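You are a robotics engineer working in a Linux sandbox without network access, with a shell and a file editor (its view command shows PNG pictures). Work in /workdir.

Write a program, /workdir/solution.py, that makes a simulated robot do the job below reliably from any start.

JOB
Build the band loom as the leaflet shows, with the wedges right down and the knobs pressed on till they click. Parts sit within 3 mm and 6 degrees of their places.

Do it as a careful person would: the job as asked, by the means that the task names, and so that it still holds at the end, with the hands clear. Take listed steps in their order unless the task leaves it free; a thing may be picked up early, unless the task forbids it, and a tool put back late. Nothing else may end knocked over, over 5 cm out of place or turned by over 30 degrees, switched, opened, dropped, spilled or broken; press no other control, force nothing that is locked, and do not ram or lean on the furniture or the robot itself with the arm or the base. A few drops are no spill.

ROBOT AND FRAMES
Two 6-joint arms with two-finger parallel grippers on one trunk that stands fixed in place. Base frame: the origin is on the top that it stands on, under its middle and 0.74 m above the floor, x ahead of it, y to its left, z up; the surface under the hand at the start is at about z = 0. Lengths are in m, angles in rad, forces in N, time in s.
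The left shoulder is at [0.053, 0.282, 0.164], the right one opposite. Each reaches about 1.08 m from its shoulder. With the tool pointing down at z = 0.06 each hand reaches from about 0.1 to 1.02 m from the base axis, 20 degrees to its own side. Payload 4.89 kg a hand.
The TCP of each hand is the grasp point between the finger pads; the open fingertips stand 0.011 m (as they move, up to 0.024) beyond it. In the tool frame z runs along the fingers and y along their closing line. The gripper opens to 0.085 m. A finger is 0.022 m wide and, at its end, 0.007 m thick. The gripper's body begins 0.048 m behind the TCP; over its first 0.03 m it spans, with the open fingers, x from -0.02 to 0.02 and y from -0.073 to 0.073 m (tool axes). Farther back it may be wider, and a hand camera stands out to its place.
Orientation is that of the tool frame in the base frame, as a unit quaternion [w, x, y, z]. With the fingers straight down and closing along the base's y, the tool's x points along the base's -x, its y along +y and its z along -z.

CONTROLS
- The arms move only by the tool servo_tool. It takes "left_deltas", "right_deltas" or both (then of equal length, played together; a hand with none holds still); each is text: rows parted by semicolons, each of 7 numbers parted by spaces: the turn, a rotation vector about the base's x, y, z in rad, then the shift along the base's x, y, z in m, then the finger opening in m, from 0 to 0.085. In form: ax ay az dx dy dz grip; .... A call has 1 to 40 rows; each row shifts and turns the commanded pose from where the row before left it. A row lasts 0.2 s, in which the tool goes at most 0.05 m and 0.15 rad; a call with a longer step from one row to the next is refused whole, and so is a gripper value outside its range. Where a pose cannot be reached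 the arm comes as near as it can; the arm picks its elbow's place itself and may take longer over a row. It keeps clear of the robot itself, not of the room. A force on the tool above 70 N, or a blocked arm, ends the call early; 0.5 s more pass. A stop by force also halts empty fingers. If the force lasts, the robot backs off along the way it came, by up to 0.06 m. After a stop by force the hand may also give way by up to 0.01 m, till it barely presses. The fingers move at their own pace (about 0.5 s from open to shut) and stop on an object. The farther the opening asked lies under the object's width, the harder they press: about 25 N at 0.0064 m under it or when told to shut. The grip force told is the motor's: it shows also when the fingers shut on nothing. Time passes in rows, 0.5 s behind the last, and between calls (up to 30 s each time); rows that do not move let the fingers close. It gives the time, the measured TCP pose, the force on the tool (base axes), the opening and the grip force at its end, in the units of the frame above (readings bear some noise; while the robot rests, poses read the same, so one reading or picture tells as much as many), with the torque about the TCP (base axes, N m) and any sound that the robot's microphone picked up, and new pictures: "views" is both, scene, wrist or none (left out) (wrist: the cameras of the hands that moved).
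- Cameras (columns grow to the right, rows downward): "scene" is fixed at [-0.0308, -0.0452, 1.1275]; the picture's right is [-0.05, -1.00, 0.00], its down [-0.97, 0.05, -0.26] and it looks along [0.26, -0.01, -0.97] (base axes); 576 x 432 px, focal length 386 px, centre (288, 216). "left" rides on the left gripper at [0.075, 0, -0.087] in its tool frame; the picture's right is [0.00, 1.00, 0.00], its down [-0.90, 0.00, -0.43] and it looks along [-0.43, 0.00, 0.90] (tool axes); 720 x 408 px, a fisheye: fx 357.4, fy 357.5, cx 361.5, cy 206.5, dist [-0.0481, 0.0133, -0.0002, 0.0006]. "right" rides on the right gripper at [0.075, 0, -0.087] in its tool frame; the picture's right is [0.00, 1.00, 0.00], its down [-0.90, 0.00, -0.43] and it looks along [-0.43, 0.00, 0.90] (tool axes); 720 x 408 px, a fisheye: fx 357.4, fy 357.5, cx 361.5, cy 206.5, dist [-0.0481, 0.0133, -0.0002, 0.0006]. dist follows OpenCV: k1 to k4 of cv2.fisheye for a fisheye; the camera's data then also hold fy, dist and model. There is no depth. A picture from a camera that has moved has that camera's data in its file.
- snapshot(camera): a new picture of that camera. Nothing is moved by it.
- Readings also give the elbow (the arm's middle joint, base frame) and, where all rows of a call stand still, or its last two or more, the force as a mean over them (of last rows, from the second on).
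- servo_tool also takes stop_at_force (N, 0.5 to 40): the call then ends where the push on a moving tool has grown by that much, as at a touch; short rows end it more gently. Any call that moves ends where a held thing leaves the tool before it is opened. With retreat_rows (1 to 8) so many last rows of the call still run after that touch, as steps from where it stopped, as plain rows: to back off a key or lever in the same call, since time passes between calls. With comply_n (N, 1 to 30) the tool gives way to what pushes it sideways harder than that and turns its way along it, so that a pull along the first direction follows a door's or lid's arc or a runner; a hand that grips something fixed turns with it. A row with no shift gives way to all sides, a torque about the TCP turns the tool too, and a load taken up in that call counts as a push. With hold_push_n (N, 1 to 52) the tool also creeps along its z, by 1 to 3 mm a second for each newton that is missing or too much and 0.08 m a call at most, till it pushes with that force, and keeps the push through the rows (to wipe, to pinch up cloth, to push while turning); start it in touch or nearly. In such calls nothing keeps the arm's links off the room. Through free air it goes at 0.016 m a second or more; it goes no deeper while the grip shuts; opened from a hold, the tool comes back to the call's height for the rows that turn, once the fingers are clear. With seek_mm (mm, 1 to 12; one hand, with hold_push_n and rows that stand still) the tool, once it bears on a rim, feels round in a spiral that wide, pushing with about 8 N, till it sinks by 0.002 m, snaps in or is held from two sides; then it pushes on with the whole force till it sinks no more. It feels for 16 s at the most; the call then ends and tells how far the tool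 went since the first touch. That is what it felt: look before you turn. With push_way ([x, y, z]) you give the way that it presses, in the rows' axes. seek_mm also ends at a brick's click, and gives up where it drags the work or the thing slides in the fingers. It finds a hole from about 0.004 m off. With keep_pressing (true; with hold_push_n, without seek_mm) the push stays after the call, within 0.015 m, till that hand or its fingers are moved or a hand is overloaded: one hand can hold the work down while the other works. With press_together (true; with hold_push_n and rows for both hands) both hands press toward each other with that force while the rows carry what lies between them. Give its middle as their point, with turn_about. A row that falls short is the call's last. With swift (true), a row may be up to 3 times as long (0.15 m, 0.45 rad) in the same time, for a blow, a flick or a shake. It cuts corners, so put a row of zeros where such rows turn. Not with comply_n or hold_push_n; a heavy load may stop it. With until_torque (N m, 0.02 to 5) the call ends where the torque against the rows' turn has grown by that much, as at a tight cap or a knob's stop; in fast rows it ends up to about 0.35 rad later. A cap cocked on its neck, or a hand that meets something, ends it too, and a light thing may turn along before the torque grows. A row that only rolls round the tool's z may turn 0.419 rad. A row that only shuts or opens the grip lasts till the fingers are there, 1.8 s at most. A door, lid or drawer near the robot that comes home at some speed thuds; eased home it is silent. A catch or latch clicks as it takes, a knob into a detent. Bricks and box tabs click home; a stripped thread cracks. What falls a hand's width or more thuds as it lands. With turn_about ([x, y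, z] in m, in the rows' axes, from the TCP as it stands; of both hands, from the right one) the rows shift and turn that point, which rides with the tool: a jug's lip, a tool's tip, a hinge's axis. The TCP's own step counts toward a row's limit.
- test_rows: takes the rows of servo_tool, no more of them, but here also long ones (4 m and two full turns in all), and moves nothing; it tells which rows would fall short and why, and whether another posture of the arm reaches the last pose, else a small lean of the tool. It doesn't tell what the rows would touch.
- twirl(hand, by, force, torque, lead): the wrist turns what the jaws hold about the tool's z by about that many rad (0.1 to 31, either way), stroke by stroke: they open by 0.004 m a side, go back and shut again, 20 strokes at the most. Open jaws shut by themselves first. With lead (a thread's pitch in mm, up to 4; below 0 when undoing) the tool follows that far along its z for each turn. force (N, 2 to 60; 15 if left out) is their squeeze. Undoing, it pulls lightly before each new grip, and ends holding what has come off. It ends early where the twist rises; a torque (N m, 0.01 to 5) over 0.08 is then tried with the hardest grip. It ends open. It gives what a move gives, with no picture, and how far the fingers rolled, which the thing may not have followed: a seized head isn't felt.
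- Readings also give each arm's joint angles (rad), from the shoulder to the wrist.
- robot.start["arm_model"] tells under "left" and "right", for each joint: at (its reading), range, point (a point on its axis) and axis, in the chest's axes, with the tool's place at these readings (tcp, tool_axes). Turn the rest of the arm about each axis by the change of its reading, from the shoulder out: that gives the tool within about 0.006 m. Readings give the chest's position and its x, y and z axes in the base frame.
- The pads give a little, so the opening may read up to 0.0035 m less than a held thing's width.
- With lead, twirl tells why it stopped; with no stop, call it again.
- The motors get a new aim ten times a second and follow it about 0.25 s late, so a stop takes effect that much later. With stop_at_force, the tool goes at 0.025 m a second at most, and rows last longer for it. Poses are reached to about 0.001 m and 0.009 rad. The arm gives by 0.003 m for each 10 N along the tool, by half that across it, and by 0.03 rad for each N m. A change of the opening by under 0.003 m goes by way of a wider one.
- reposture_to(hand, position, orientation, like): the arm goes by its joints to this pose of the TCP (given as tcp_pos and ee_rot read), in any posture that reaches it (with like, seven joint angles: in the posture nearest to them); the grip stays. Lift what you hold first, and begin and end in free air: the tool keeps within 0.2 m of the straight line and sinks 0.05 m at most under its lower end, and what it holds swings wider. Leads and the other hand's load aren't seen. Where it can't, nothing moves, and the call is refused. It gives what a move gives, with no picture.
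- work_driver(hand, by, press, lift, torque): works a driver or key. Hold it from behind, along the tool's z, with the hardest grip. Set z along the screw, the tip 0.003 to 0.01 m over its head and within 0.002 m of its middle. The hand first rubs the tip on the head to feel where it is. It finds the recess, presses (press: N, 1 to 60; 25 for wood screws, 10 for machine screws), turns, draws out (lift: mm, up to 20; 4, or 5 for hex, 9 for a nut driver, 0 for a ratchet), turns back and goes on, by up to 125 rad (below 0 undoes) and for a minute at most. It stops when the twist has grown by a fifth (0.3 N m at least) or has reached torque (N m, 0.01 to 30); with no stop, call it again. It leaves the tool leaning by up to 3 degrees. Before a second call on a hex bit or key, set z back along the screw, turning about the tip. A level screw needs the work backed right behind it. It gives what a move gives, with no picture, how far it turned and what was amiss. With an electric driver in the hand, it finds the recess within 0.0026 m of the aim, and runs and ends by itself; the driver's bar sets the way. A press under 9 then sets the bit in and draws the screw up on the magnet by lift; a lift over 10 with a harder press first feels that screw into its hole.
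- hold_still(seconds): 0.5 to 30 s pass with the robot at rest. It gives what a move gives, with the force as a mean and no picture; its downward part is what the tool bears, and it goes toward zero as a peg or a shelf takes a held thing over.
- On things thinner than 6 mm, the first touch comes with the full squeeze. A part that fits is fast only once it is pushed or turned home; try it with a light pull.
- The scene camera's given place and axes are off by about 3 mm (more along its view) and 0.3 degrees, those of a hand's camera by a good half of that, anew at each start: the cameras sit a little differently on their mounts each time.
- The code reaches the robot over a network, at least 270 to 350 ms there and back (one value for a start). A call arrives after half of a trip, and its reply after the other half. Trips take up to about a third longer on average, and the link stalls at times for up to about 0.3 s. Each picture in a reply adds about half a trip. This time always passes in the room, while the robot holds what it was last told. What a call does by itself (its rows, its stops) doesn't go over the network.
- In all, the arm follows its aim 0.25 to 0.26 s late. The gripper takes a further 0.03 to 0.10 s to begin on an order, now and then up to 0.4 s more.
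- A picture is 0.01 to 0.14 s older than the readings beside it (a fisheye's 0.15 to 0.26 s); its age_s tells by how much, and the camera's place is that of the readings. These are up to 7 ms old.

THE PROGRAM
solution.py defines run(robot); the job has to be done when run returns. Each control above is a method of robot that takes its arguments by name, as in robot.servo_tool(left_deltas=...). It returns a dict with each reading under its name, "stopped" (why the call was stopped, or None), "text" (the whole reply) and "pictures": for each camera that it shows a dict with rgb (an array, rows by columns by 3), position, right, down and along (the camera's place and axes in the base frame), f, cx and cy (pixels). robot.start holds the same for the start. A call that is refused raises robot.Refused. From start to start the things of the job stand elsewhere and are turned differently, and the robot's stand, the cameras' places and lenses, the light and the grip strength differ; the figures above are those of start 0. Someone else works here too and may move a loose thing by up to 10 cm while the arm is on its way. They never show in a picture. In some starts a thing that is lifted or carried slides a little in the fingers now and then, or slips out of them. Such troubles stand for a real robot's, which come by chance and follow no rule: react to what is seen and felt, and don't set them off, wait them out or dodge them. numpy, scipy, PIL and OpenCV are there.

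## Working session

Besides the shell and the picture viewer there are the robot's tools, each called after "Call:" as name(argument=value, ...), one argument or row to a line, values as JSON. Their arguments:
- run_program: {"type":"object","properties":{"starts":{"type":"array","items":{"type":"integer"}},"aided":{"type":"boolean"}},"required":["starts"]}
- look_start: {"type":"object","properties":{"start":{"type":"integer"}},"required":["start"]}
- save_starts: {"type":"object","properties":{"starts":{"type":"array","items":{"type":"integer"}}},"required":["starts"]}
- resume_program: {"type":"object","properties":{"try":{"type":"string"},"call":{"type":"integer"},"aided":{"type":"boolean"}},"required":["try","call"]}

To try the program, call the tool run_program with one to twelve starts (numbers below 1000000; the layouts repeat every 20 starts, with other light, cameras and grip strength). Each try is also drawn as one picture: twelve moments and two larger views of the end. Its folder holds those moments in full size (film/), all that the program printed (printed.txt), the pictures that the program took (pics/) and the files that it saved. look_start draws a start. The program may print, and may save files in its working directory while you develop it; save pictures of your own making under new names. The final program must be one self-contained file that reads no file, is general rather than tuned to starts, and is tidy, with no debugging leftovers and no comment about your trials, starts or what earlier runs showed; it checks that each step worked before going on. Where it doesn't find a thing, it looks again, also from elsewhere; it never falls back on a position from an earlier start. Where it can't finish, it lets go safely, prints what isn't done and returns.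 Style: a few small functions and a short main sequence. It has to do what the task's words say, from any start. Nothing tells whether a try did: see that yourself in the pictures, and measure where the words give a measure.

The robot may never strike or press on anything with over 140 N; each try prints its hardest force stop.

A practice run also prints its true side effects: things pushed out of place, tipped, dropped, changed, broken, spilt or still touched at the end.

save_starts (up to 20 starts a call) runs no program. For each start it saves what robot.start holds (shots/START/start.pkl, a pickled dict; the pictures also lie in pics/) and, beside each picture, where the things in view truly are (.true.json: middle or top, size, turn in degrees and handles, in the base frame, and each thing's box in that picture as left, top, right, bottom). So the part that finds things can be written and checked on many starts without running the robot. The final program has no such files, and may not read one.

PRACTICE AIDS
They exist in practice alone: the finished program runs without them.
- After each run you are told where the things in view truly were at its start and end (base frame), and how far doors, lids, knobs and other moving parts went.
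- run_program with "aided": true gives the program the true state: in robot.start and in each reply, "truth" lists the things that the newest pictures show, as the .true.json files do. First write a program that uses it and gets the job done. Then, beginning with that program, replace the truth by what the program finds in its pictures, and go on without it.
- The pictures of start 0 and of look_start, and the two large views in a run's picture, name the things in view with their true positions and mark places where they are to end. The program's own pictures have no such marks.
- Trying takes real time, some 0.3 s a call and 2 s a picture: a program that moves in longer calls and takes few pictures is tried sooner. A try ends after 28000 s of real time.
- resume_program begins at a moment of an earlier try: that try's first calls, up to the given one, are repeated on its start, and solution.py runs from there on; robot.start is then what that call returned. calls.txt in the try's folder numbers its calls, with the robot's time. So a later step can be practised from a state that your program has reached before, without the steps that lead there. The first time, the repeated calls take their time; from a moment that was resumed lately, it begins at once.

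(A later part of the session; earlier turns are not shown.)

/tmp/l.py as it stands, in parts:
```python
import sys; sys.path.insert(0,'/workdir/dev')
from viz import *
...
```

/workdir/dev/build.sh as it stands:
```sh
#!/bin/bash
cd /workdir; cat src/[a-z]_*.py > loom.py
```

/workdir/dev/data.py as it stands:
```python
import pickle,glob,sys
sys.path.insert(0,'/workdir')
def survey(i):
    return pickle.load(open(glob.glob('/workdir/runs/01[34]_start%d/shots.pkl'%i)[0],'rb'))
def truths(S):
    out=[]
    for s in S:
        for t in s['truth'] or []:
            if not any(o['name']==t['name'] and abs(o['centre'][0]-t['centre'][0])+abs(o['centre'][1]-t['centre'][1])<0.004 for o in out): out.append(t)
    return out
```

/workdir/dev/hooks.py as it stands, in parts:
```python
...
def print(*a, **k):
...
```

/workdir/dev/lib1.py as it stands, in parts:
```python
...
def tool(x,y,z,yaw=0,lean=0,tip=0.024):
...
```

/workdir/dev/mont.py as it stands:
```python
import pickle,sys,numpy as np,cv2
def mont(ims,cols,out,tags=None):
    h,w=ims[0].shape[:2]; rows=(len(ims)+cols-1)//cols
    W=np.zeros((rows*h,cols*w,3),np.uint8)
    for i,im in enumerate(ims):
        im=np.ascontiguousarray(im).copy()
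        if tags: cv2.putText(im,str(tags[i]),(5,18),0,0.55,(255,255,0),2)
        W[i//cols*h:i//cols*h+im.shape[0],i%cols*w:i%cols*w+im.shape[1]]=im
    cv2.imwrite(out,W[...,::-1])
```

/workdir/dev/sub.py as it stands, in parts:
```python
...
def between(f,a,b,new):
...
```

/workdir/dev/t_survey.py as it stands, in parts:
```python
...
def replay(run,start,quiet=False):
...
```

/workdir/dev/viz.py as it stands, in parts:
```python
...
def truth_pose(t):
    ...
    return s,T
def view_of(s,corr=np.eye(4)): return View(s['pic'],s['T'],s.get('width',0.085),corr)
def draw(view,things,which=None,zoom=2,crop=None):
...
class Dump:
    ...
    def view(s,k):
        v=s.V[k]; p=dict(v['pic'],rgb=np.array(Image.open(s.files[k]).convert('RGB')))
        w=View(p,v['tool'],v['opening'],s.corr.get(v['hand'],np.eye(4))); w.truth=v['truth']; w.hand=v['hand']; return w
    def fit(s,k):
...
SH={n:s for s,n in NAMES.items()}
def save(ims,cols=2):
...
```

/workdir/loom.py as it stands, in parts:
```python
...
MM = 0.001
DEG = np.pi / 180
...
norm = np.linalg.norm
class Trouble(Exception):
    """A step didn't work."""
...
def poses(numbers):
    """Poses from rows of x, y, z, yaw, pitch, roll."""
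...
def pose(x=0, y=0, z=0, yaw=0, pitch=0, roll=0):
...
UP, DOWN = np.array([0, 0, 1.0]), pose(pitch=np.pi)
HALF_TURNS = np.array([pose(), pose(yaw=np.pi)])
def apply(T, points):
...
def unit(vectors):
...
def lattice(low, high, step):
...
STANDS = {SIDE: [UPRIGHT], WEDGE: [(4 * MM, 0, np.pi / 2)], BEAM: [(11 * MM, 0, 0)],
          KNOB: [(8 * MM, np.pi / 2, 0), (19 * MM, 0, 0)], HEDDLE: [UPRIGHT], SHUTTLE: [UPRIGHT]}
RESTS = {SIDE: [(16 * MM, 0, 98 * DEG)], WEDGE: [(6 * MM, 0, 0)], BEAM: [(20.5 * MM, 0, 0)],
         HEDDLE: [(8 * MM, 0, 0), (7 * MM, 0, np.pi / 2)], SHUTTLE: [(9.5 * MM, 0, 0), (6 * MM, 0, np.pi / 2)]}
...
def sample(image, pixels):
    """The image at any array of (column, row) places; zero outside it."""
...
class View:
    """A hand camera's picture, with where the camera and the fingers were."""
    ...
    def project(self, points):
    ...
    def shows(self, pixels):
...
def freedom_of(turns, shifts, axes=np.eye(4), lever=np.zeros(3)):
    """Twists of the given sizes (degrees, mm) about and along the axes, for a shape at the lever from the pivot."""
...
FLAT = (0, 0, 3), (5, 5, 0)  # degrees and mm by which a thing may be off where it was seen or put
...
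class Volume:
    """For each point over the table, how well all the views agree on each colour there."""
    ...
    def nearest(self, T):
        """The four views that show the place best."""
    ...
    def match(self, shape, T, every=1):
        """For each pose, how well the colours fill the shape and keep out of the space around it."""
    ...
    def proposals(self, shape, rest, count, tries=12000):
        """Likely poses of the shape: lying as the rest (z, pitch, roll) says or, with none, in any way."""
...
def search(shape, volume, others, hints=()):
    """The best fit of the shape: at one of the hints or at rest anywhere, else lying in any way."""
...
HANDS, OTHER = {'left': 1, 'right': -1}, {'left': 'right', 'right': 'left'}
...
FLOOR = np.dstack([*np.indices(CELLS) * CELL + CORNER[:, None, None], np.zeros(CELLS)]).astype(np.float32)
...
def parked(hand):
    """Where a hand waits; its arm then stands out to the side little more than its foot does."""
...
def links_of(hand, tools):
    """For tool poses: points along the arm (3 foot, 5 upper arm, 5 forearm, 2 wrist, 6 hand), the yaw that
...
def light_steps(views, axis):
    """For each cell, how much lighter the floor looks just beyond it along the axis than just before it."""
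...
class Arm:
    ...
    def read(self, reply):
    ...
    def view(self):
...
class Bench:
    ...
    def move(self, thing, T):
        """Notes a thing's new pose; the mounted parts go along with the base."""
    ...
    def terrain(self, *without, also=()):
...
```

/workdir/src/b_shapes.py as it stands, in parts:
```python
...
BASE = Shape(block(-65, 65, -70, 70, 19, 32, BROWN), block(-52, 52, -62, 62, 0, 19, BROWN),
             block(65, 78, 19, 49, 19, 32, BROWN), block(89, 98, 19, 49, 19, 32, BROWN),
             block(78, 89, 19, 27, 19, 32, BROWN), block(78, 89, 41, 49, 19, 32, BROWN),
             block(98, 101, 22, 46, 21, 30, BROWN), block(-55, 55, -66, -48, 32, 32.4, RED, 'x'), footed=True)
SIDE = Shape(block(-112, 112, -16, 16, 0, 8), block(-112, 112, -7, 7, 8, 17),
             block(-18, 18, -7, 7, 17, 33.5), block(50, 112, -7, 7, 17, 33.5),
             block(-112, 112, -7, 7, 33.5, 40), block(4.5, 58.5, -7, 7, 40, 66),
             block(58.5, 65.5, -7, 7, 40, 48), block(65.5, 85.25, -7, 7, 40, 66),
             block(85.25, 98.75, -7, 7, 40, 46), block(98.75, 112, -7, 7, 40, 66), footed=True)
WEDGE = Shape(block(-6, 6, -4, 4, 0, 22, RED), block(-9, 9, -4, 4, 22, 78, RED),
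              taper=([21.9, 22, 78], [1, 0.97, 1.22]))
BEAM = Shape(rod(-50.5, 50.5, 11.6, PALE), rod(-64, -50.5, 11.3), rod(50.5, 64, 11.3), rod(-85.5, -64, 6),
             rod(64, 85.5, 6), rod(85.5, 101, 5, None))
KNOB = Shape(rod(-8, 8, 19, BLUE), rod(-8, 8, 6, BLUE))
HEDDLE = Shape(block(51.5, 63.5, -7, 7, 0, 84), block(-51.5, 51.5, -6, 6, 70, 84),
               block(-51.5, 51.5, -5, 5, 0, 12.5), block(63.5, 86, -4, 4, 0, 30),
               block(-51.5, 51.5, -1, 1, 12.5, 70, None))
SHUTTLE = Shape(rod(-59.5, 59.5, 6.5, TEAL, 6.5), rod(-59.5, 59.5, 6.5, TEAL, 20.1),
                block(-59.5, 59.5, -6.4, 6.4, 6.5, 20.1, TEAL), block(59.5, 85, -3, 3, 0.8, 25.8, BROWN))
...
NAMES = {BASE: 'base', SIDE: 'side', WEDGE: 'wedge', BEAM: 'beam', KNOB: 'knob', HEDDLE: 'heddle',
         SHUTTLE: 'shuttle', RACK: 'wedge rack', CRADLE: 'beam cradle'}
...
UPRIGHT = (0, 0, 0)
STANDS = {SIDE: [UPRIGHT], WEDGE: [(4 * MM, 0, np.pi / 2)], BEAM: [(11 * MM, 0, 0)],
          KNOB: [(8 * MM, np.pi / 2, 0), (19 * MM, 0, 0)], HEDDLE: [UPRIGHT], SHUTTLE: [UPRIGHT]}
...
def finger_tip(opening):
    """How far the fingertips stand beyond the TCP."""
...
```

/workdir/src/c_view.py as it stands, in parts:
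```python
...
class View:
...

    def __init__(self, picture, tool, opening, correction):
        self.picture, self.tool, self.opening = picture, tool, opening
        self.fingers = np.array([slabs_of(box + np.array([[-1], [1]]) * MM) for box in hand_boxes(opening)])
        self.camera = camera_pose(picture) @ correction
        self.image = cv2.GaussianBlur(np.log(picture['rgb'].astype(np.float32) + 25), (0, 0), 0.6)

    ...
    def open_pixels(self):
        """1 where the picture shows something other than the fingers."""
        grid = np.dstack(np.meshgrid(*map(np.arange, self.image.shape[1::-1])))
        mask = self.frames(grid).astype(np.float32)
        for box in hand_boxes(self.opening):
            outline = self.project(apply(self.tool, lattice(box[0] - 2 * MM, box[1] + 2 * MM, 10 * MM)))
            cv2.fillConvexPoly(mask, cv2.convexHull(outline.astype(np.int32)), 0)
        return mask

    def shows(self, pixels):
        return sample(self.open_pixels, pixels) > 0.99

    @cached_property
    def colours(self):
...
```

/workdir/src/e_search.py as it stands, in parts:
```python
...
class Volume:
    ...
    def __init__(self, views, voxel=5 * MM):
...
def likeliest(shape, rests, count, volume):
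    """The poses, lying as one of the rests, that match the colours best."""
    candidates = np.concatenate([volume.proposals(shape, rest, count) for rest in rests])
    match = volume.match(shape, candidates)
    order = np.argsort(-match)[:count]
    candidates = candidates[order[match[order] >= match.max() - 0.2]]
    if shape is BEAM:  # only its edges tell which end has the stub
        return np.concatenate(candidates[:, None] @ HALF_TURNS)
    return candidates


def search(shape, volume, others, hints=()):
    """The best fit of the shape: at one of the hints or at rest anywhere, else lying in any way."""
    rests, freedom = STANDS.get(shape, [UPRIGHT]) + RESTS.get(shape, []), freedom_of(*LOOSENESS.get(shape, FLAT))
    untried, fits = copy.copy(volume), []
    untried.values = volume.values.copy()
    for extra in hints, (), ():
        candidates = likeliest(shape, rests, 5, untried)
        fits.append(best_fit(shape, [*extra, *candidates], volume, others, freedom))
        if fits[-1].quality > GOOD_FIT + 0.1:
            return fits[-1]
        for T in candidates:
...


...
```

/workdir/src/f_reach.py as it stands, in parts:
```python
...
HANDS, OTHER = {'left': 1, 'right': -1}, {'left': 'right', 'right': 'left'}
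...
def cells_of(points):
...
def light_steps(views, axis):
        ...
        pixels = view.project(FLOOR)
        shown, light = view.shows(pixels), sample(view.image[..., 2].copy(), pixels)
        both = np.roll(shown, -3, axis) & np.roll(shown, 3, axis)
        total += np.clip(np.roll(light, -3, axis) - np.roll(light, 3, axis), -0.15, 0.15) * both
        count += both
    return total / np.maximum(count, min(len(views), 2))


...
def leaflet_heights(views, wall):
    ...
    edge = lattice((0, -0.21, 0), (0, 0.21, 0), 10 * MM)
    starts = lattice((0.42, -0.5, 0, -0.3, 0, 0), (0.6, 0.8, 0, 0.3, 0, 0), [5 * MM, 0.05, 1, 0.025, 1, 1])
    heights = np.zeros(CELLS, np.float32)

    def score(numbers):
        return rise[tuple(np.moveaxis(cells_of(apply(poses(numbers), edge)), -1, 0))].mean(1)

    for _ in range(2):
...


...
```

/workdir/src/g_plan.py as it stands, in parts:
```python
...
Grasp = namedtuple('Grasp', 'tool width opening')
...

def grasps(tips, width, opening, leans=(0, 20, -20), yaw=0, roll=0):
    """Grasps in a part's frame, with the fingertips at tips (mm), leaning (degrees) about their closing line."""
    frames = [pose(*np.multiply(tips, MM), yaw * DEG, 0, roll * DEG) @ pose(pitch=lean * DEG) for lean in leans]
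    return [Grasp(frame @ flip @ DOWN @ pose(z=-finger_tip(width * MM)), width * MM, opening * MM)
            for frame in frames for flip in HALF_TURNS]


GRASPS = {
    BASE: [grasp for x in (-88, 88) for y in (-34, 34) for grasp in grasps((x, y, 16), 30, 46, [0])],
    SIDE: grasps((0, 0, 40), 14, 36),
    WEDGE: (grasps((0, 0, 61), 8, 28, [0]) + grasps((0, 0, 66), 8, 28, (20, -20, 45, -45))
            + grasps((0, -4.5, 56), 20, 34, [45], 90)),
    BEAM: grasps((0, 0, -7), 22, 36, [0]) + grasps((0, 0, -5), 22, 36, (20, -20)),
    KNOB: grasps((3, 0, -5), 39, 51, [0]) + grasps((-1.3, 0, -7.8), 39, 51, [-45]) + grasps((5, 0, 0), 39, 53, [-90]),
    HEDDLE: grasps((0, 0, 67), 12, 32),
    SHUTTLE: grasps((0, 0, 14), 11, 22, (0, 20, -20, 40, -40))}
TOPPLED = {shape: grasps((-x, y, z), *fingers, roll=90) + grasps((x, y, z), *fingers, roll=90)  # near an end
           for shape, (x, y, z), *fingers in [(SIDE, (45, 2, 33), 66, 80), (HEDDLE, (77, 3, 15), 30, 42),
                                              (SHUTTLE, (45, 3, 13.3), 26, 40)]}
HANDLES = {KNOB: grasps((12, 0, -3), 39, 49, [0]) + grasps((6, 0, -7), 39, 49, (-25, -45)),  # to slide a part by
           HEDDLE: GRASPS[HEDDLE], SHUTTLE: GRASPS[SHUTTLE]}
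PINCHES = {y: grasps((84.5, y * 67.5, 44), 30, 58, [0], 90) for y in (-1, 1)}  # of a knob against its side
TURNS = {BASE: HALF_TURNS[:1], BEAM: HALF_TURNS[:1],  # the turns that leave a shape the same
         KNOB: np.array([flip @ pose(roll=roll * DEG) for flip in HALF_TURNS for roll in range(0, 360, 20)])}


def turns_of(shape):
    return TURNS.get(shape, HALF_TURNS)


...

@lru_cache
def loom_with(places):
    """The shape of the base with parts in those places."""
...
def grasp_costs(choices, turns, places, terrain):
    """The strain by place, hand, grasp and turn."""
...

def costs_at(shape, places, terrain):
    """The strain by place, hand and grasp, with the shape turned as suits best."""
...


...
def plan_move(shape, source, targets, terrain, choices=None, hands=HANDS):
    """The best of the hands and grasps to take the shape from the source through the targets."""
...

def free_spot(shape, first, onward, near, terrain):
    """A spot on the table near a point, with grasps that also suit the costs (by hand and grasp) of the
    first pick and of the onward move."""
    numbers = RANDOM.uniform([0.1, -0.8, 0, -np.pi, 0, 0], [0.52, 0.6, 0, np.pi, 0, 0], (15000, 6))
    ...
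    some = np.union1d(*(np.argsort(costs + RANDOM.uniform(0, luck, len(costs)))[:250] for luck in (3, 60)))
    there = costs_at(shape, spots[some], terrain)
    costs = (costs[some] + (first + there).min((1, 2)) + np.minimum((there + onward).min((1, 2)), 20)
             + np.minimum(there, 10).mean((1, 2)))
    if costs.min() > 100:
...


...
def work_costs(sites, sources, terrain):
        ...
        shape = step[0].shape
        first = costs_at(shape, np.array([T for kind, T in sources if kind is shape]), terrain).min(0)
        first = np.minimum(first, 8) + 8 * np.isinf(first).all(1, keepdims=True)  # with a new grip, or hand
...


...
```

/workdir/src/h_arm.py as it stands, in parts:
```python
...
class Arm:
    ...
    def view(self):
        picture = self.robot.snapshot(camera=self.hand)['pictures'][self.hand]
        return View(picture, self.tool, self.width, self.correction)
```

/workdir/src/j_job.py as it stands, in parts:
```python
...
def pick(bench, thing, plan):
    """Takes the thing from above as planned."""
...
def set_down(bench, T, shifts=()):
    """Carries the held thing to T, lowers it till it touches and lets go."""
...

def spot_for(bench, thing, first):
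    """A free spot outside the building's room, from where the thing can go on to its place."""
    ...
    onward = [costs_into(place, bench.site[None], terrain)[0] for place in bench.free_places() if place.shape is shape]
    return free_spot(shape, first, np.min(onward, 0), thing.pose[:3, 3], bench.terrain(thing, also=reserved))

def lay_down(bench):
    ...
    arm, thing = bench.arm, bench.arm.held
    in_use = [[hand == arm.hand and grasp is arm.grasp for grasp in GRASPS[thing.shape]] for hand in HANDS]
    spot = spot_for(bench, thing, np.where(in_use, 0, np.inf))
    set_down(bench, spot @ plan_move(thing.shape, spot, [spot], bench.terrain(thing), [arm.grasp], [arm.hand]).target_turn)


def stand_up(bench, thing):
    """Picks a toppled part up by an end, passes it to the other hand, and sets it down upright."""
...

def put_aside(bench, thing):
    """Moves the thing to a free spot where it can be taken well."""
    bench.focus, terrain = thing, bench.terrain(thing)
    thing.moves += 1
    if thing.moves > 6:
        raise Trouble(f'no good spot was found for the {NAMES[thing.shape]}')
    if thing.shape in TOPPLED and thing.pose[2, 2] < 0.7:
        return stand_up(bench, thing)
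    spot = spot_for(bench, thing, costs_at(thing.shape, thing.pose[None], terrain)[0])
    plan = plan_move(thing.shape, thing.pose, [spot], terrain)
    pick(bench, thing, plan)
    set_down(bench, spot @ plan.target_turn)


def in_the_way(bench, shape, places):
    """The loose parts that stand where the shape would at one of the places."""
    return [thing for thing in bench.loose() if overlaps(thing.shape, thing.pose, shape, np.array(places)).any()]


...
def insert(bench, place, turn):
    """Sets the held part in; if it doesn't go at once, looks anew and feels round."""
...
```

```bash
cd /workdir; cat > /tmp/e2.py <<'E'
import sys; sys.path.insert(0,'/workdir/dev'); from sub import *
between('src/g_plan.py',"def grasps(","HANDLES =",'''def grasps(tips, width, opening, leans=(0, 20, -20), yaw=0, roll=0):
    """Grasps in a part's frame, with the fingertips at tips (mm; one or more values for each axis),
    leaning (degrees) about their closing line."""
    frames = [pose(*np.multiply(tip, MM), yaw * DEG, 0, roll * DEG) @ pose(pitch=lean * DEG)
              for tip in itertools.product(*map(np.atleast_1d, tips)) for lean in leans]
    return [Grasp(frame @ flip @ DOWN @ pose(z=-finger_tip(width * MM)), width * MM, opening * MM)
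            for frame in frames for flip in HALF_TURNS]


GRASPS = {
    BASE: grasps(((-88, 88), (-34, 34), 16), 30, 46, [0]),
    SIDE: grasps((0, 0, 40), 14, 36),
    WEDGE: (grasps((0, 0, 61), 8, 28, [0]) + grasps((0, 0, 66), 8, 28, (20, -20, 45, -45))
            + grasps((0, 5, 56), 20, 34, [45], 90)),
    BEAM: grasps((0, 0, -7), 22, 36, [0]) + grasps((0, 0, -5), 22, 36, (20, -20)),
    KNOB: grasps((3, 0, -5), 39, 51, [0]) + grasps((-1.3, 0, -7.8), 39, 51, [-45]) + grasps((5, 0, 0), 39, 53, [-90]),
    HEDDLE: grasps((0, 0, 67), 12, 32),
    SHUTTLE: grasps((0, 0, 14), 11, 22, (0, 20, -20, 40, -40))}
SPARES = {  # to fetch a part from where there is no room for those
    SIDE: grasps(((-32, 32, -75, 75), 0, 48), 14, 24, (0, 25, -25)),
    WEDGE: grasps((-3, 0, (14, 40, 66)), 8, 18, (90, 65, 115)) + grasps((0, -2.5, (33, 50, 67)), 19, 29, [90], 90),
    BEAM: grasps(((-45, 0, 45), 0, -3), 22, 31, (0, 30, -30)) + grasps(((-78, 78), 0, -6), 12, 22, [0]),
    KNOB: grasps((0, 0, 0), 39, 46, (-20, -65)),
    HEDDLE: grasps(((-35, 0, 35), 0, 72), 12, 22, (0, 30, -30)),
    SHUTTLE: grasps(((-45, 45), 0, 14), 11, 20, (0, 30, -30))}
TOPPLED = {SIDE: grasps(((-45, 45, -75, 75), 2, 33), 66, 80, roll=90),  # near an end, to pass it on
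           HEDDLE: grasps(((-77, 77), 3, 15), 30, 42, roll=90),
           SHUTTLE: grasps(((-45, 45, -73, 73), 3, 13.3), 26, 38, roll=90)}
''')
between('src/g_plan.py',"def costs_at(","@lru_cache\ndef meets",'''def costs_at(shape, choices, places, terrain):
    """The strain by place, hand and grasp, with the shape turned as suits best."""
    return grasp_costs(choices, turns_of(shape), places, terrain).min(-1)


''')
sub('src/g_plan.py','''def free_spot(shape, first, onward, near, terrain):
    """A spot on the table near a point, with grasps that also suit the costs (by hand and grasp) of the
    first pick and of the onward move."""''','''def free_spot(shape, choices, first, onward, near, terrain):
    """A spot on the table near a point that suits the costs (by hand and grasp) of the first pick, made
    with one of the choices, and of the onward move."""''')
sub('src/g_plan.py','''    there = costs_at(shape, spots[some], terrain)
    costs = (costs[some] + (first + there).min((1, 2)) + np.minimum((there + onward).min((1, 2)), 20)
             + np.minimum(there, 10).mean((1, 2)))''','''    down, up = (costs_at(shape, these, spots[some], terrain) for these in (choices, GRASPS[shape]))
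    costs = (costs[some] + (first + down).min((1, 2)) + np.minimum((up + onward).min((1, 2)), 20)
             + np.minimum(up, 10).mean((1, 2)))''')
sub('src/g_plan.py',"first = costs_at(shape, np.array([T for kind, T in sources if kind is shape]), terrain).min(0)","first = costs_at(shape, GRASPS[shape], np.array([T for kind, T in sources if kind is shape]), terrain).min(0)")
sub('src/j_job.py',"def spot_for(bench, thing, first):","def spot_for(bench, thing, choices, first):")
sub('src/j_job.py',"return free_spot(shape, first, np.min","return free_spot(shape, choices, first, np.min")
sub('src/j_job.py','''    in_use = [[hand == arm.hand and grasp is arm.grasp for grasp in GRASPS[thing.shape]] for hand in HANDS]
    spot = spot_for(bench, thing, np.where(in_use, 0, np.inf))
    set_down(bench, spot @ plan_move(thing.shape, spot, [spot], bench.terrain(thing), [arm.grasp], [arm.hand]).target_turn)
''','''    spot = spot_for(bench, thing, [arm.grasp], [[0 if hand == arm.hand else np.inf] for hand in HANDS])
    plan = plan_move(thing.shape, spot, [spot], bench.terrain(thing), [arm.grasp], [arm.hand])
    set_down(bench, spot @ plan.target_turn)
''')
between('src/j_job.py',"def put_aside(","def in_the_way",'''def put_aside(bench, thing):
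    """Moves the thing to a free spot where it can be taken well."""
    bench.focus, shape, terrain = thing, thing.shape, bench.terrain(thing)
    thing.moves += 1
    if thing.moves > 6:
        raise Trouble(f'no good spot was found for the {NAMES[shape]}')
    if shape in TOPPLED and thing.pose[2, 2] < 0.7:
        return stand_up(bench, thing)
    choices = GRASPS[shape]
    if thing.moves > 2 or costs_at(shape, choices, thing.pose[None], terrain).min() > 8:
        choices = choices + SPARES[shape]
    spot = spot_for(bench, thing, choices, costs_at(shape, choices, thing.pose[None], terrain)[0])
    plan = plan_move(shape, thing.pose, [spot], terrain, choices)
    pick(bench, thing, plan)
    set_down(bench, spot @ plan.target_turn)


''')
sub('src/b_shapes.py',"WEDGE: [(4 * MM, 0, np.pi / 2)], BEAM: [(11 * MM, 0, 0)],","WEDGE: [(4 * MM, 0, np.pi / 2), (8 * MM, 87.7 * DEG, 0)], BEAM: [(11 * MM, 0, 0)],")
sub('src/f_reach.py',"""        shown, light = view.shows(pixels), sample(view.image[..., 2].copy(), pixels)
        both = np.roll(shown, -3, axis) & np.roll(shown, 3, axis)
        total += np.clip(np.roll(light, -3, axis) - np.roll(light, 3, axis), -0.15, 0.15) * both
""","""        shown, light = view.shows(pixels), sample(view.image, pixels)
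        both = np.roll(shown, -3, axis) & np.roll(shown, 3, axis)
        steps = np.roll(light, -3, axis) - np.roll(light, 3, axis)
        total += np.clip(np.median([steps[..., 0], steps[..., 2], 0 * total], 0), -0.15, 0.15) * both  # in red and blue
""")
sub('src/f_reach.py',"(0.6, 0.8, 0, 0.3, 0, 0)","(0.6, 0.9, 0, 0.3, 0, 0)")
E
python3 /tmp/e2.py; bash dev/build.sh; export OMP_NUM_THREADS=1; python3 /tmp/g.py; python3 /tmp/l.py
```

```text
side [0. 0. 0.] 0°:41.4/40.0 20°:37.5/36.2 20°:37.5/36.2 || 
side [16.  0. 98.]  || 7°:7.2/3.9 21°:3.2/0.1 21°:3.2/0.1 7°:7.2/3.9 21°:3.2/0.1 21°:3.2/0.1 7°:7.2/3.9 21°:3.2/0.1 21°:3.2/0.1 7°:7.2/3.9 21°:3.2/0.1 21°:3.2/0.1
wedge [ 4.  0. 90.] 45°:2.1/1.2 || 
wedge [ 8. 88.  0.] 42°:3.7/3.2 42°:3.7/3.2 || 
wedge [6. 0. 0.] 0°:67.7/67.0 20°:68.9/68.2 20°:68.9/68.2 45°:64.7/64.2 45°:64.7/64.2 45°:55.1/54.2 || 
beam [11.  0.  0.] 0°:5.2/4.0 20°:3.4/2.2 20°:3.4/2.2 || 
beam [20.  0.  0.] 0°:14.7/13.5 20°:12.9/11.7 20°:12.9/11.7 || 
knob [ 8. 90.  0.] 44°:3.0/1.5 0°:5.4/3.0 || 
knob [19.  0.  0.] 0°:16.1/14.0 45°:4.9/3.4 || 
heddle [0. 0. 0.] 0°:68.0/67.0 20°:64.2/63.2 20°:64.2/63.2 || 
heddle [8. 0. 0.] 0°:76.0/75.0 20°:72.2/71.2 20°:72.2/71.2 || 
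heddle [ 7.  0. 90.]  || 0°:5.2/4.0 20°:1.4/0.2 20°:1.4/0.2 0°:5.2/4.0 20°:1.4/0.2 20°:1.4/0.2
shuttle [0. 0. 0.] 0°:14.2/14.0 20°:10.4/10.2 20°:10.4/10.2 39°:7.1/6.9 40°:7.1/6.9 || 
shuttle [10.  0.  0.] 0°:23.7/23.5 20°:19.9/19.7 20°:19.9/19.7 39°:16.6/16.4 40°:16.6/16.4 || 
shuttle [ 6.  0. 90.]  || 0°:4.0/3.0 20°:0.2/-0.8 20°:0.2/-0.8 0°:4.0/3.0 20°:0.2/-0.8 20°:0.2/-0.8 0°:4.0/3.0 20°:0.2/-0.8 20°:0.2/-0.8 0°:4.0/3.0 20°:0.2/-0.8 20°:0.2/-0.8
86 (505 -73 0) 0.140  (513 709 -0) 0.137  {'loom': ([0.599, -0.07], -90.0)}
87 (482 54 -1) 0.136  (510 689 -1) 0.103  {'loom': ([0.578, 0.042], -91.0)}
88 (514 518 -1) 0.149  (502 -234 -3) 0.136  {'loom': ([0.596, -0.229], -92.0), 'swif': ([0.609, 0.5], -90.0)}
89 (511 719 -0) 0.136  (486 24 2) 0.119  {'loom': ([0.579, 0.018], -87.0)}
91 (462 14 2) 0.122  (463 760 -0) 0.119  {'loom': ([0.553, 0.011], -88.0)}
92 (518 24 -1) 0.132  (512 818 -0) 0.100  {'loom': ([0.612, 0.011], -90.0)}
97 (502 36 -3) 0.139  (474 487 -1) 0.088  {'loom': ([0.597, 0.022], -93.0)}
94 (506 -400 -1) 0.142  (515 413 -0) 0.140  {'swif': ([0.609, 0.4], -90.0), 'loom': ([0.6, -0.395], -91.0)}
85 (512 770 0) 0.114  (522 101 -1) 0.102  {'loom': ([0.613, 0.096], -91.0)}
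```

```bash
cd /workdir; cat > /tmp/l2.py <<'E'
import sys; sys.path.insert(0,'/workdir/dev')
from viz import *
import re
ims=[]
for d in ['/workdir/runs/027_start97','/workdir/runs/027_start92','/workdir/runs/027_start87']:
    log=open(d+'/log.txt').read(); m=re.search(r'\[(\d+)\] calibrate',log)
    D=Dump(d); V=[D.view(k) for k,v in enumerate(D.V) if v['call']<=int(m.group(1))][1:]
    r=light_steps(V,0)[230:470,250:]; im=np.clip(128+r*800,0,255).astype(np.uint8)[::-1,::-1]
    v=[v for v in V if v.hand=='left'][0]; c=sample(v.picture['rgb'],v.project(FLOOR))[230:470,250:][::-1,::-1]
    ims+=[np.dstack([im]*3),np.ascontiguousarray(c)]
save(ims)
E
rm a.png; OMP_NUM_THREADS=1 python3 /tmp/l2.py
```

```text
(no output)
```

View /workdir/a.png

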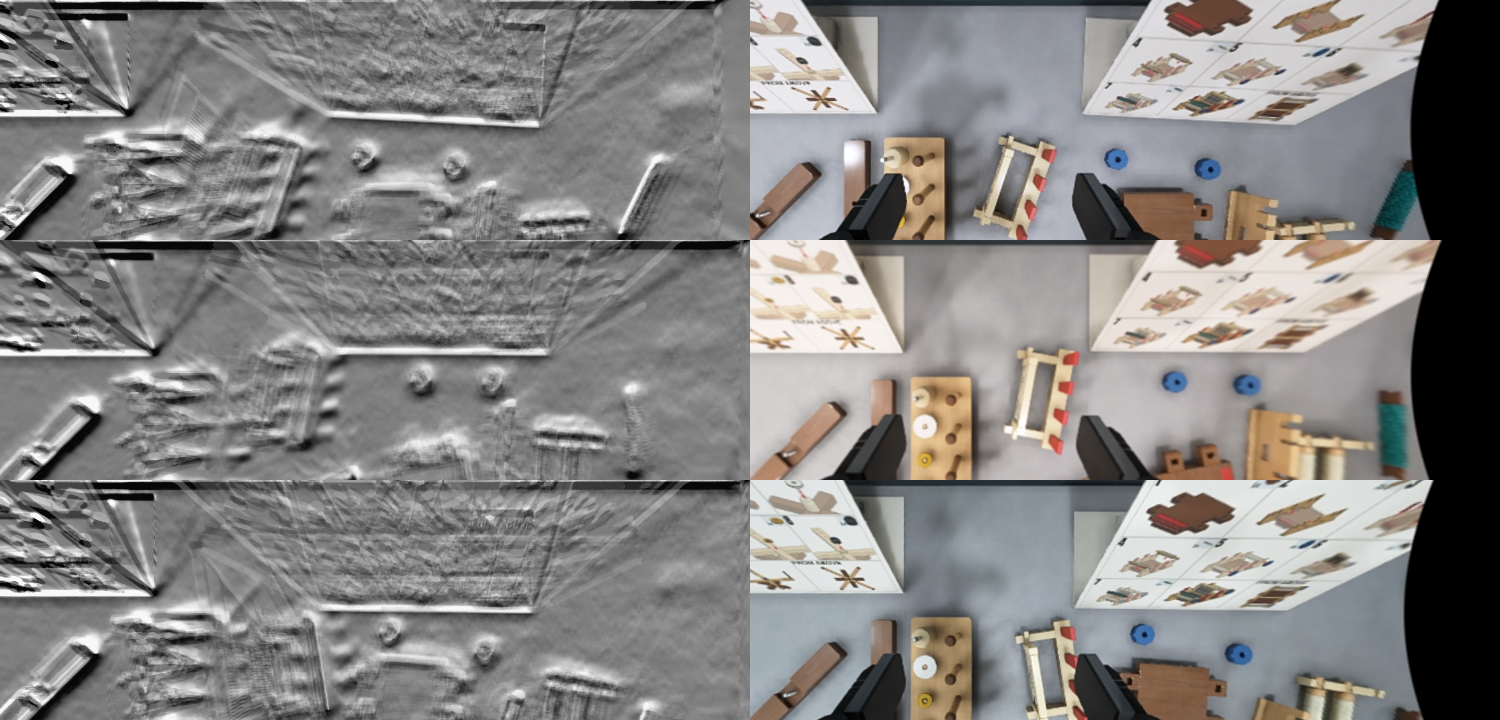

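```bash
cd /workdir; cat > /tmp/e3.py <<'E'
import sys; sys.path.insert(0,'/workdir/dev'); from sub import *
sub('src/f_reach.py',"""        return rise[tuple(np.moveaxis(cells_of(apply(poses(numbers), edge)), -1, 0))].mean(1)
""","""        points = apply(poses(numbers), edge)
        return rise[tuple(cells_of(points).T)].sum(0) / np.maximum((points[..., 1] < 0.89).sum(1), len(edge) / 2)
""")
E
python3 /tmp/e3.py; bash dev/build.sh; export OMP_NUM_THREADS=1; python3 /tmp/l.py & (python3 dev/t_plan.py 10 19 4 2>&1 | cut -c1-330); wait
```

```text
86 (512 819 0) 0.150  (505 -63 -0) 0.140  {'loom': ([0.599, -0.07], -90.0)}
87 (509 872 1) 0.150  (482 56 -1) 0.136  {'loom': ([0.578, 0.042], -91.0)}
88 (514 518 -1) 0.149  (502 -234 -3) 0.136  {'loom': ([0.596, -0.229], -92.0), 'swif': ([0.609, 0.5], -90.0)}
89 (512 811 -1) 0.150  (486 24 2) 0.119  {'loom': ([0.579, 0.018], -87.0)}
91 (463 818 -0) 0.150  (462 16 1) 0.121  {'loom': ([0.553, 0.011], -88.0)}
92 (511 889 0) 0.149  (518 25 -1) 0.132  {'loom': ([0.612, 0.011], -90.0)}
97 (509 889 1) 0.149  (502 36 -3) 0.139  {'loom': ([0.597, 0.022], -93.0)}
94 (506 -400 -1) 0.142  (515 413 -0) 0.140  {'swif': ([0.609, 0.4], -90.0), 'loom': ([0.6, -0.395], -91.0)}
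85 (512 792 0) 0.145  (522 101 -1) 0.102  {'loom': ([0.613, 0.096], -91.0)}
The loom is built.
10 site -20,-10,-14 Lba Lsi^8 Rkn/45^28* Lsi^41 Lwe^83 Lwe^85 Lwe^84 Lwe^86 Rbe^92 Rbe^109 Rkn^84 Lkn/44^28* Lkn^86 Lhe/19^111 Rsh/20^27* Rsh^143 Lkn Rkn Lsh Lhe | 199 calls 1925 rows 156s
The loom is built.
19 site 5,36,24 Lba Lsi^10 Rsi^40 Lwe^82 Lwe^82 Lwe/19^83 Lwe/19^82 Rbe^85 Rbe^96 Lkn/44^82 Rkn^27* Rkn/44^72 Lhe/20^110 Rsh/20^109 Lkn Lkn Rsh Rhe | 182 calls 1542 rows 109s
The loom is built.
4 site 0,0,0 Rkn/45^84* Rsi^12 Lsi^10 Lwe^82 Lwe^82 Lwe/20^85 Lwe/45^85 Rbe^107 Rbe^108 Rkn^72 Lkn/44^106 Lhe/20^110 Rsh/40^118 Rkn Rkn Lsh Lhe | 168 calls 1362 rows 110s
```

```bash
cd /workdir; export OMP_NUM_THREADS=1; (python3 dev/t_plan.py 18 6 0 14 2>&1 | cut -c1-330 > /tmp/p1.txt &) ; python3 dev/t_survey.py 27:88 26:88 23:68 21:48 2>&1 | cut -c1-250; grep -n "search\|SAY" runs/027_start88/log.txt | head -40
```

```text
27:88 base q0.39 q0.39 kno 0.59 kno 0.58 shu 0.61 sid 0.58 sid 0.59 bea 0.54 bea 0.54 bea 0.66 80s
26:88 base q0.40 q0.40 kno 0.58 kno 0.52 shu 0.56 sid 0.60 sid 0.61 bea 0.54 bea 0.52 bea 0.67 75s
23:68 base q0.47 q0.47 kno 0.61 kno 0.61 shu 0.67 sid 0.69 sid 0.24 ERR49 bea 0.59 bea 0.58 bea 0.75 43s
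21:48 base q0.45 q0.45 kno 0.53 kno 0.55 shu 0.63 sid 0.60 sid 0.49 bea 0.56 bea 0.51 bea 0.65 45s
3:[29]   search base q0.39 n2128 at 294 -253 0 err -1 5 0
5:[42]   search kit q0.57 n1692 at 306 33 0 err 0 1 -0
13:[42]   search knob q0.59 n432 at 436 -133 8 err -0 1 0
14:[42]   search knob q0.58 n460 at 421 -247 8 err -0 1 0
15:[42]   search shuttle q0.61 n466 at 453 -660 0 err -1 1 -1
16:[42]   search side q0.59 n1419 at 293 -417 0 err -1 1 0
17:[42]   search side q0.20 n1351 at 242 -501 0 err -52 -83 0
18:[42]   search beam q0.54 n732 at 312 -534 20 err -0 2 1
19:[42]   search beam q0.54 n586 at 316 -478 20 err -1 2 1
20:[42]   search beam cradle q0.66 n978 at 313 -533 0 err -1 -0 -0
25:[49]   search side q0.24 n1264 at 294 -430 0 err 0 -12 -0
80:[103] SAY Trouble: the side is not where it was.
85:[112]   search side q0.14 n992 at 335 -520 0 err 76 -342 0
97:[138]   search side q0.53 n1779 at 119 -229 0 err -0 1 0
303:[304] SAY The loom is built.
```

```bash
cd /workdir; cat > dev/t_miss.py <<'E'
"""caches the inputs of every search of a survey: t_miss.py RUN:START ..."""
from t_survey import *
import copy as cp
for a in sys.argv[1:]:
    run,start=map(int,a.split(':')); C=[]; s00=loom.search
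    def s2(shape,vol,others,hints=()):
        r=s00(shape,vol,others,hints)
        if shape is SIDE: C.append(dict(values=vol.values.astype(np.float16),others=[(NAMES[s],T) for s,T in others],hints=list(hints)))
        return r
    loom.search=s2; b,V=replay(run,start); loom.search=s00
    pickle.dump(dict(C=C,views=[(v.index if hasattr(v,'index') else 0,v.picture,v.tool,v.opening,v.camera,v.truth) for v in V]),open('/tmp/miss_%d_%d.pkl'%(run,start),'wb'))
E
export OMP_NUM_THREADS=1; python3 dev/t_miss.py 27:88 23:68 2>&1 | cut -c1-250; cat /tmp/p1.txt
cat > /tmp/m2.py <<'E'
import sys; sys.path.insert(0,'/workdir/dev')
from viz import *
import time
def load(a):
    D=pickle.load(open('/tmp/miss_%s.pkl'%a,'rb')); V=[]
    for _,p,t,o,c,tr in D['views']:
        v=View(p,t,o,np.eye(4)); v.camera=c; v.truth=tr; V.append(v)
    vol=Volume([]); vol.views=V
    T={tuple(np.round(t['centre'],2)):truth_pose(t)[1] for v in V for t in v.truth or [] if t['name']=='loom side'}
    return D['C'],vol,list(T.values())
if __name__=='__main__':
  for a in sys.argv[1:]:
    C,vol,T=load(a); c=C[1]; vol.values=c['values'].astype(np.float32); others=[(SH[n],P) for n,P in c['others']]
    for P in T:
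        f=fit(SIDE,P,vol.nearest(P),[o for o in others if norm(o[1][:3,3]-P[:3,3])>0.02],freedom_of(*FLAT)); print('true',P[:2,3].round(3),'match %.2f q %.2f'%(vol.match(SIDE,f.pose[None])[0],f.quality))
    for rest in STANDS[SIDE]+RESTS[SIDE]:
      for k in range(3):
        cand=vol.proposals(SIDE,rest,5); print(' rest',rest[0],['%d,%d:%.2f'%(*P[:2,3]*1000,m) for P,m in zip(cand,vol.match(SIDE,cand))])
E
python3 /tmp/m2.py 27_88 23_68
```

```text
27:88 base q0.39 q0.39 kno 0.59 kno 0.58 shu 0.61 sid 0.58 sid 0.59 bea 0.54 bea 0.54 bea 0.66 64s
23:68 base q0.47 q0.47 kno 0.63 kno 0.62 shu 0.67 sid 0.69 sid 0.35 ERR15 bea 0.59 bea 0.58 bea 0.75 50s
true [ 0.119 -0.23 ] match 0.38 q 0.59
true [ 0.294 -0.418] match -0.39 q 0.53
 rest 0 ['351,169:0.60', '329,168:0.59', '324,171:0.55', '344,168:0.53', '368,169:0.53']
 rest 0 ['351,169:0.60', '293,-438:0.56', '359,172:0.56', '324,170:0.55', '350,168:0.55']
 rest 0 ['351,170:0.60', '334,168:0.59', '323,170:0.55', '350,170:0.55', '337,170:0.53']
 rest 0.016 ['355,157:0.68', '326,154:0.66', '356,221:0.64', '362,170:0.61', '383,235:0.61']
 rest 0.016 ['355,157:0.68', '326,157:0.66', '356,221:0.64', '368,232:0.62', '350,219:0.62']
 rest 0.016 ['355,157:0.68', '324,157:0.66', '356,220:0.64', '357,223:0.64', '361,165:0.63']
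true [ 0.119 -0.23 ] match 0.63 q 0.54
true [ 0.294 -0.418] match -0.35 q 0.67
 rest 0 ['117,-225:0.64', '115,-228:0.62', '124,-238:0.61', '341,163:0.56', '108,-210:0.56']
 rest 0 ['119,-230:0.64', '114,-229:0.63', '124,-242:0.61', '108,-221:0.59', '333,162:0.57']
 rest 0 ['119,-230:0.64', '117,-234:0.64', '124,-244:0.60', '353,166:0.56', '341,162:0.56']
 rest 0.016 ['65,-243:0.68', '121,-211:0.67', '355,152:0.67', '79,-255:0.65', '131,-221:0.65']
 rest 0.016 ['65,-243:0.68', '355,152:0.67', '127,-218:0.66', '120,-204:0.66', '359,156:0.65']
 rest 0.016 ['63,-242:0.69', '74,-254:0.67', '115,-202:0.67', '121,-212:0.67', '354,152:0.66']
```

```bash
cd /workdir; cat > /tmp/m3.py <<'E'
import sys; sys.path.insert(0,'/tmp')
from m2 import *
C,vol,T=load('27_88'); P=[t for t in T if t[0,3]<0.2][0]; ims=[]
for v in vol.views:
    px=v.project(apply(P,SIDE.outline))
    if v.shows(px).mean()>0.3:
        im=draw(v,[(SIDE,P)],zoom=1).copy()
        hand='left' if v.tool[1,3]>0.0 else 'right'
        for h in HANDS:
            L=links_of(h,(v.tool if h==hand else parked(h))[None])[0][0]
            for p in L[:6]:
                q=v.project(p[None])[0]; cv2.circle(im,tuple(q.astype(int)),int(357*0.07/norm(p-v.camera[:3,3])),(255,0,0),1)
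        ims.append(im)
print(len(ims)); save(ims[:8])
E
rm a.png; OMP_NUM_THREADS=1 python3 /tmp/m3.py; cat /tmp/p1.txt
```

```text
9
The loom is built.
18 site 46,-36,3 Lba Lsi^40 Lsi^38 Lwe^83 Lwe^85 Lwe^87 Lwe^84 Lbe^99 Lbe^109 Rkn/44^28* Lkn^84 Rkn/45^35* Lkn^106 Lhe/19^112 Lsh/20^44* Lsh^146 Lkn Rkn Lsh Lhe | 198 calls 1880 rows 141s
The loom is built.
6 site 0,0,0 Rsi^40 Rsi^10 Lwe^82 Lwe^84 Lwe^86 Lwe^84 Rbe^89 Rbe/19^86 Rkn^39* Rkn/45^72 Lkn/45^83* Lkn^106 Lhe^112 Rsh^145 Rkn Rkn Rsh Rhe | 178 calls 1555 rows 74s
The loom is built.
0 site -7,35,0 Rba Rsi^9 Lsi^16 Lwe^82 Lwe^84 Lwe^88 Lwe^85 Rbe/20^89 Rbe/20^85 Rkn/45^72 Lkn/44^82* Lkn^85 Lhe^109 Rsh/19^145 Rkn Rkn Rsh Rhe | 176 calls 1457 rows 97s
The loom is built.
14 site 58,58,-106 Rkn^28* Rsi^37* Rba Rkn/44^53* Rsi^25 Rsi^8 Rwe^82 Rwe^85 Rwe^83 Rwe/20^86 Rbe/20^109 Rbe/19^65* Rbe/20^85 Rkn/45^72 Rkn^106 Rhe^109 Rsh^109 Rkn Rkn Rsh Rhe | 197 calls 1642 rows 103s
```

View /workdir/a.png

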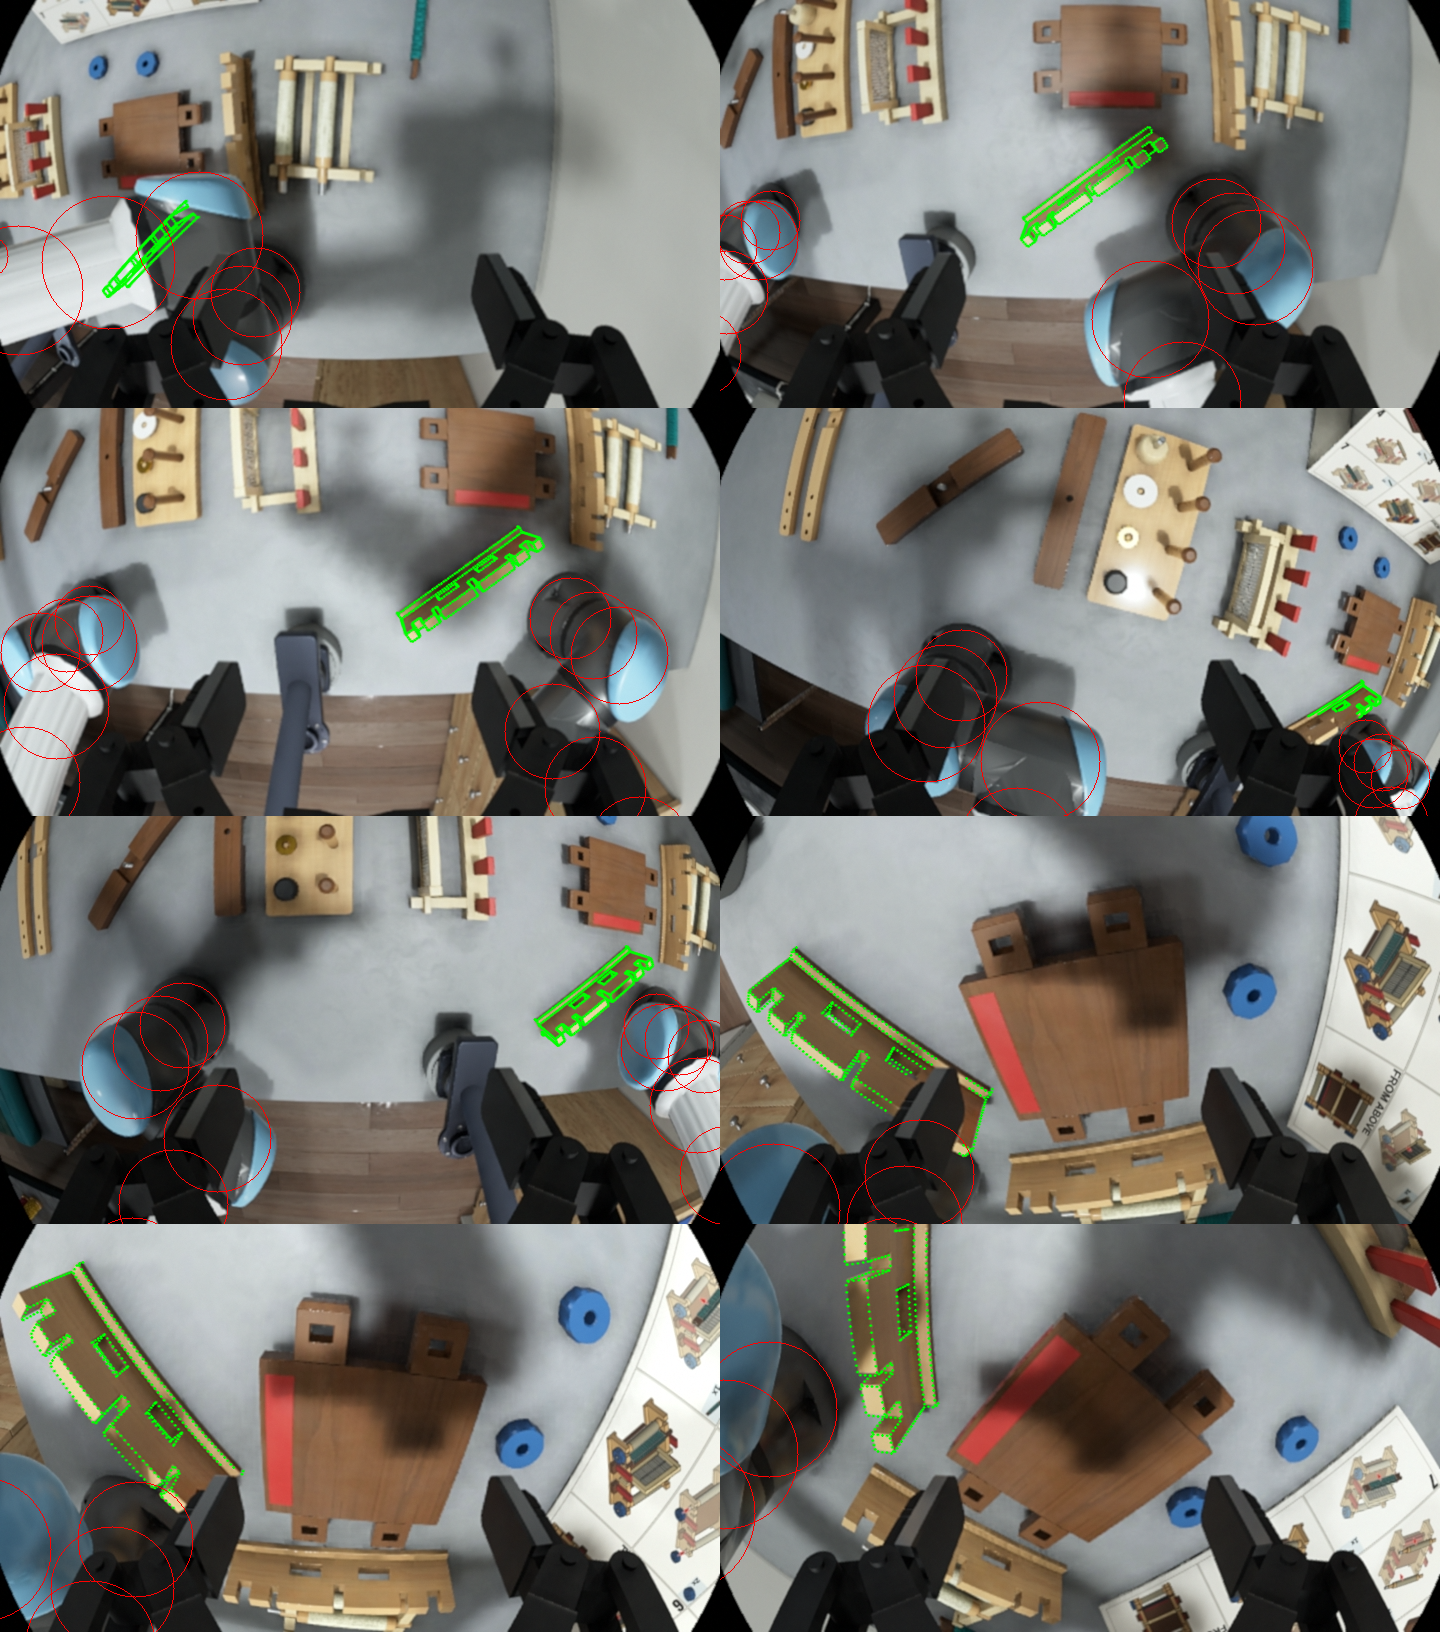

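```bash
cd /workdir; cat > /tmp/e4.py <<'E'
import sys; sys.path.insert(0,'/workdir/dev'); from sub import *
sub('src/c_view.py','''    def __init__(self, picture, tool, opening, correction):
        self.picture, self.tool, self.opening = picture, tool, opening
''','''    def __init__(self, picture, hand, tool, opening, correction):
        self.picture, self.hand, self.tool, self.opening = picture, hand, tool, opening
''')
sub('src/c_view.py','''other than the fingers."""''','''other than the fingers, feet and shoulders."""''')
sub('src/c_view.py','''.astype(np.int32)), 0)
        return mask''','''.astype(np.int32)), 0)
        for hand, tool in (self.hand, self.tool), (OTHER[self.hand], parked(OTHER[self.hand])):
            for point in links_of(hand, tool[None])[0][0, :6]:
                outline = self.project(point + 0.075 * unit(lattice([-1] * 3, [1] * 3, 1)))
                if (point - self.camera[:3, 3]) @ self.camera[:3, 2] > 0.075:
                    cv2.fillConvexPoly(mask, cv2.convexHull(outline.astype(np.int32)), 0)
        return mask''')
sub('src/h_arm.py',"View(picture, self.tool,","View(picture, self.hand, self.tool,")
sub('src/e_search.py','''    candidates = np.concatenate([volume.proposals(shape, rest, count) for rest in rests])
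    match = volume.match(shape, candidates)
    order = np.argsort(-match)[:count]
    candidates = candidates[order[match[order] >= match.max() - 0.2]]
''','''    candidates = np.concatenate([volume.proposals(shape, rest, count) for rest in rests])
    match = volume.match(shape, candidates)
    candidates = candidates[match >= match.max() - 0.2]
''')
sub('src/e_search.py','''    for extra in hints, (), ():
        candidates = likeliest(shape, rests, 5, untried)''','''    for extra in [hints] + [()] * 4:
        candidates = likeliest(shape, rests, 4, untried)''')
sub('dev/viz.py',"w=View(p,v['tool'],","w=View(p,v['hand'],v['tool'],")
sub('dev/viz.py',"return View(s['pic'],s['T'],","return View(s['pic'],s['hand'],s['T'],")
E
python3 /tmp/e4.py; bash dev/build.sh; export OMP_NUM_THREADS=1; python3 dev/t_survey.py 27:88 23:68 27:86 27:87 2>&1 | cut -c1-250 &  python3 dev/t_survey.py 26:88 21:48 27:97 27:92 2>&1 | cut -c1-250; wait
```

```text
27:88 base q0.39 q0.39 kno 0.59 kno 0.58 shu 0.61 sid 0.59 sid 0.59 bea 0.54 bea 0.54 bea 0.66 56s
23:68 base q0.47 q0.47 kno 0.61 kno 0.59 shu 0.68 sid 0.69 sid 0.54 bea 0.59 bea 0.57 bea 0.75 55s
27:86 base q0.47 q0.47 kno 0.59 kno 0.54 shu 0.67 sid 0.66 sid 0.56 bea 0.57 bea 0.53 bea 0.74 43s
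27:87 base q0.57 q0.57 kno 0.59 kno 0.63 shu 0.66 sid 0.70 sid 0.64 bea 0.59 bea 0.59 bea 0.77 39s
26:88 base q0.40 q0.40 kno 0.58 kno 0.53 shu 0.56 sid 0.61 sid 0.60 bea 0.52 bea 0.52 bea 0.66 59s
21:48 base q0.45 q0.45 kno 0.54 kno 0.54 shu 0.64 sid 0.60 sid 0.49 bea 0.56 bea 0.51 bea 0.65 46s
27:97 base q0.56 q0.56 kno 0.64 kno 0.57 shu 0.67 sid 0.71 sid 0.61 bea 0.56 bea 0.56 bea 0.79 41s
27:92 base q0.57 q0.57 kno 0.58 kno 0.55 shu 0.47 sid 0.58 sid 0.47 bea 0.50 bea 0.52 bea 0.64 65s
```

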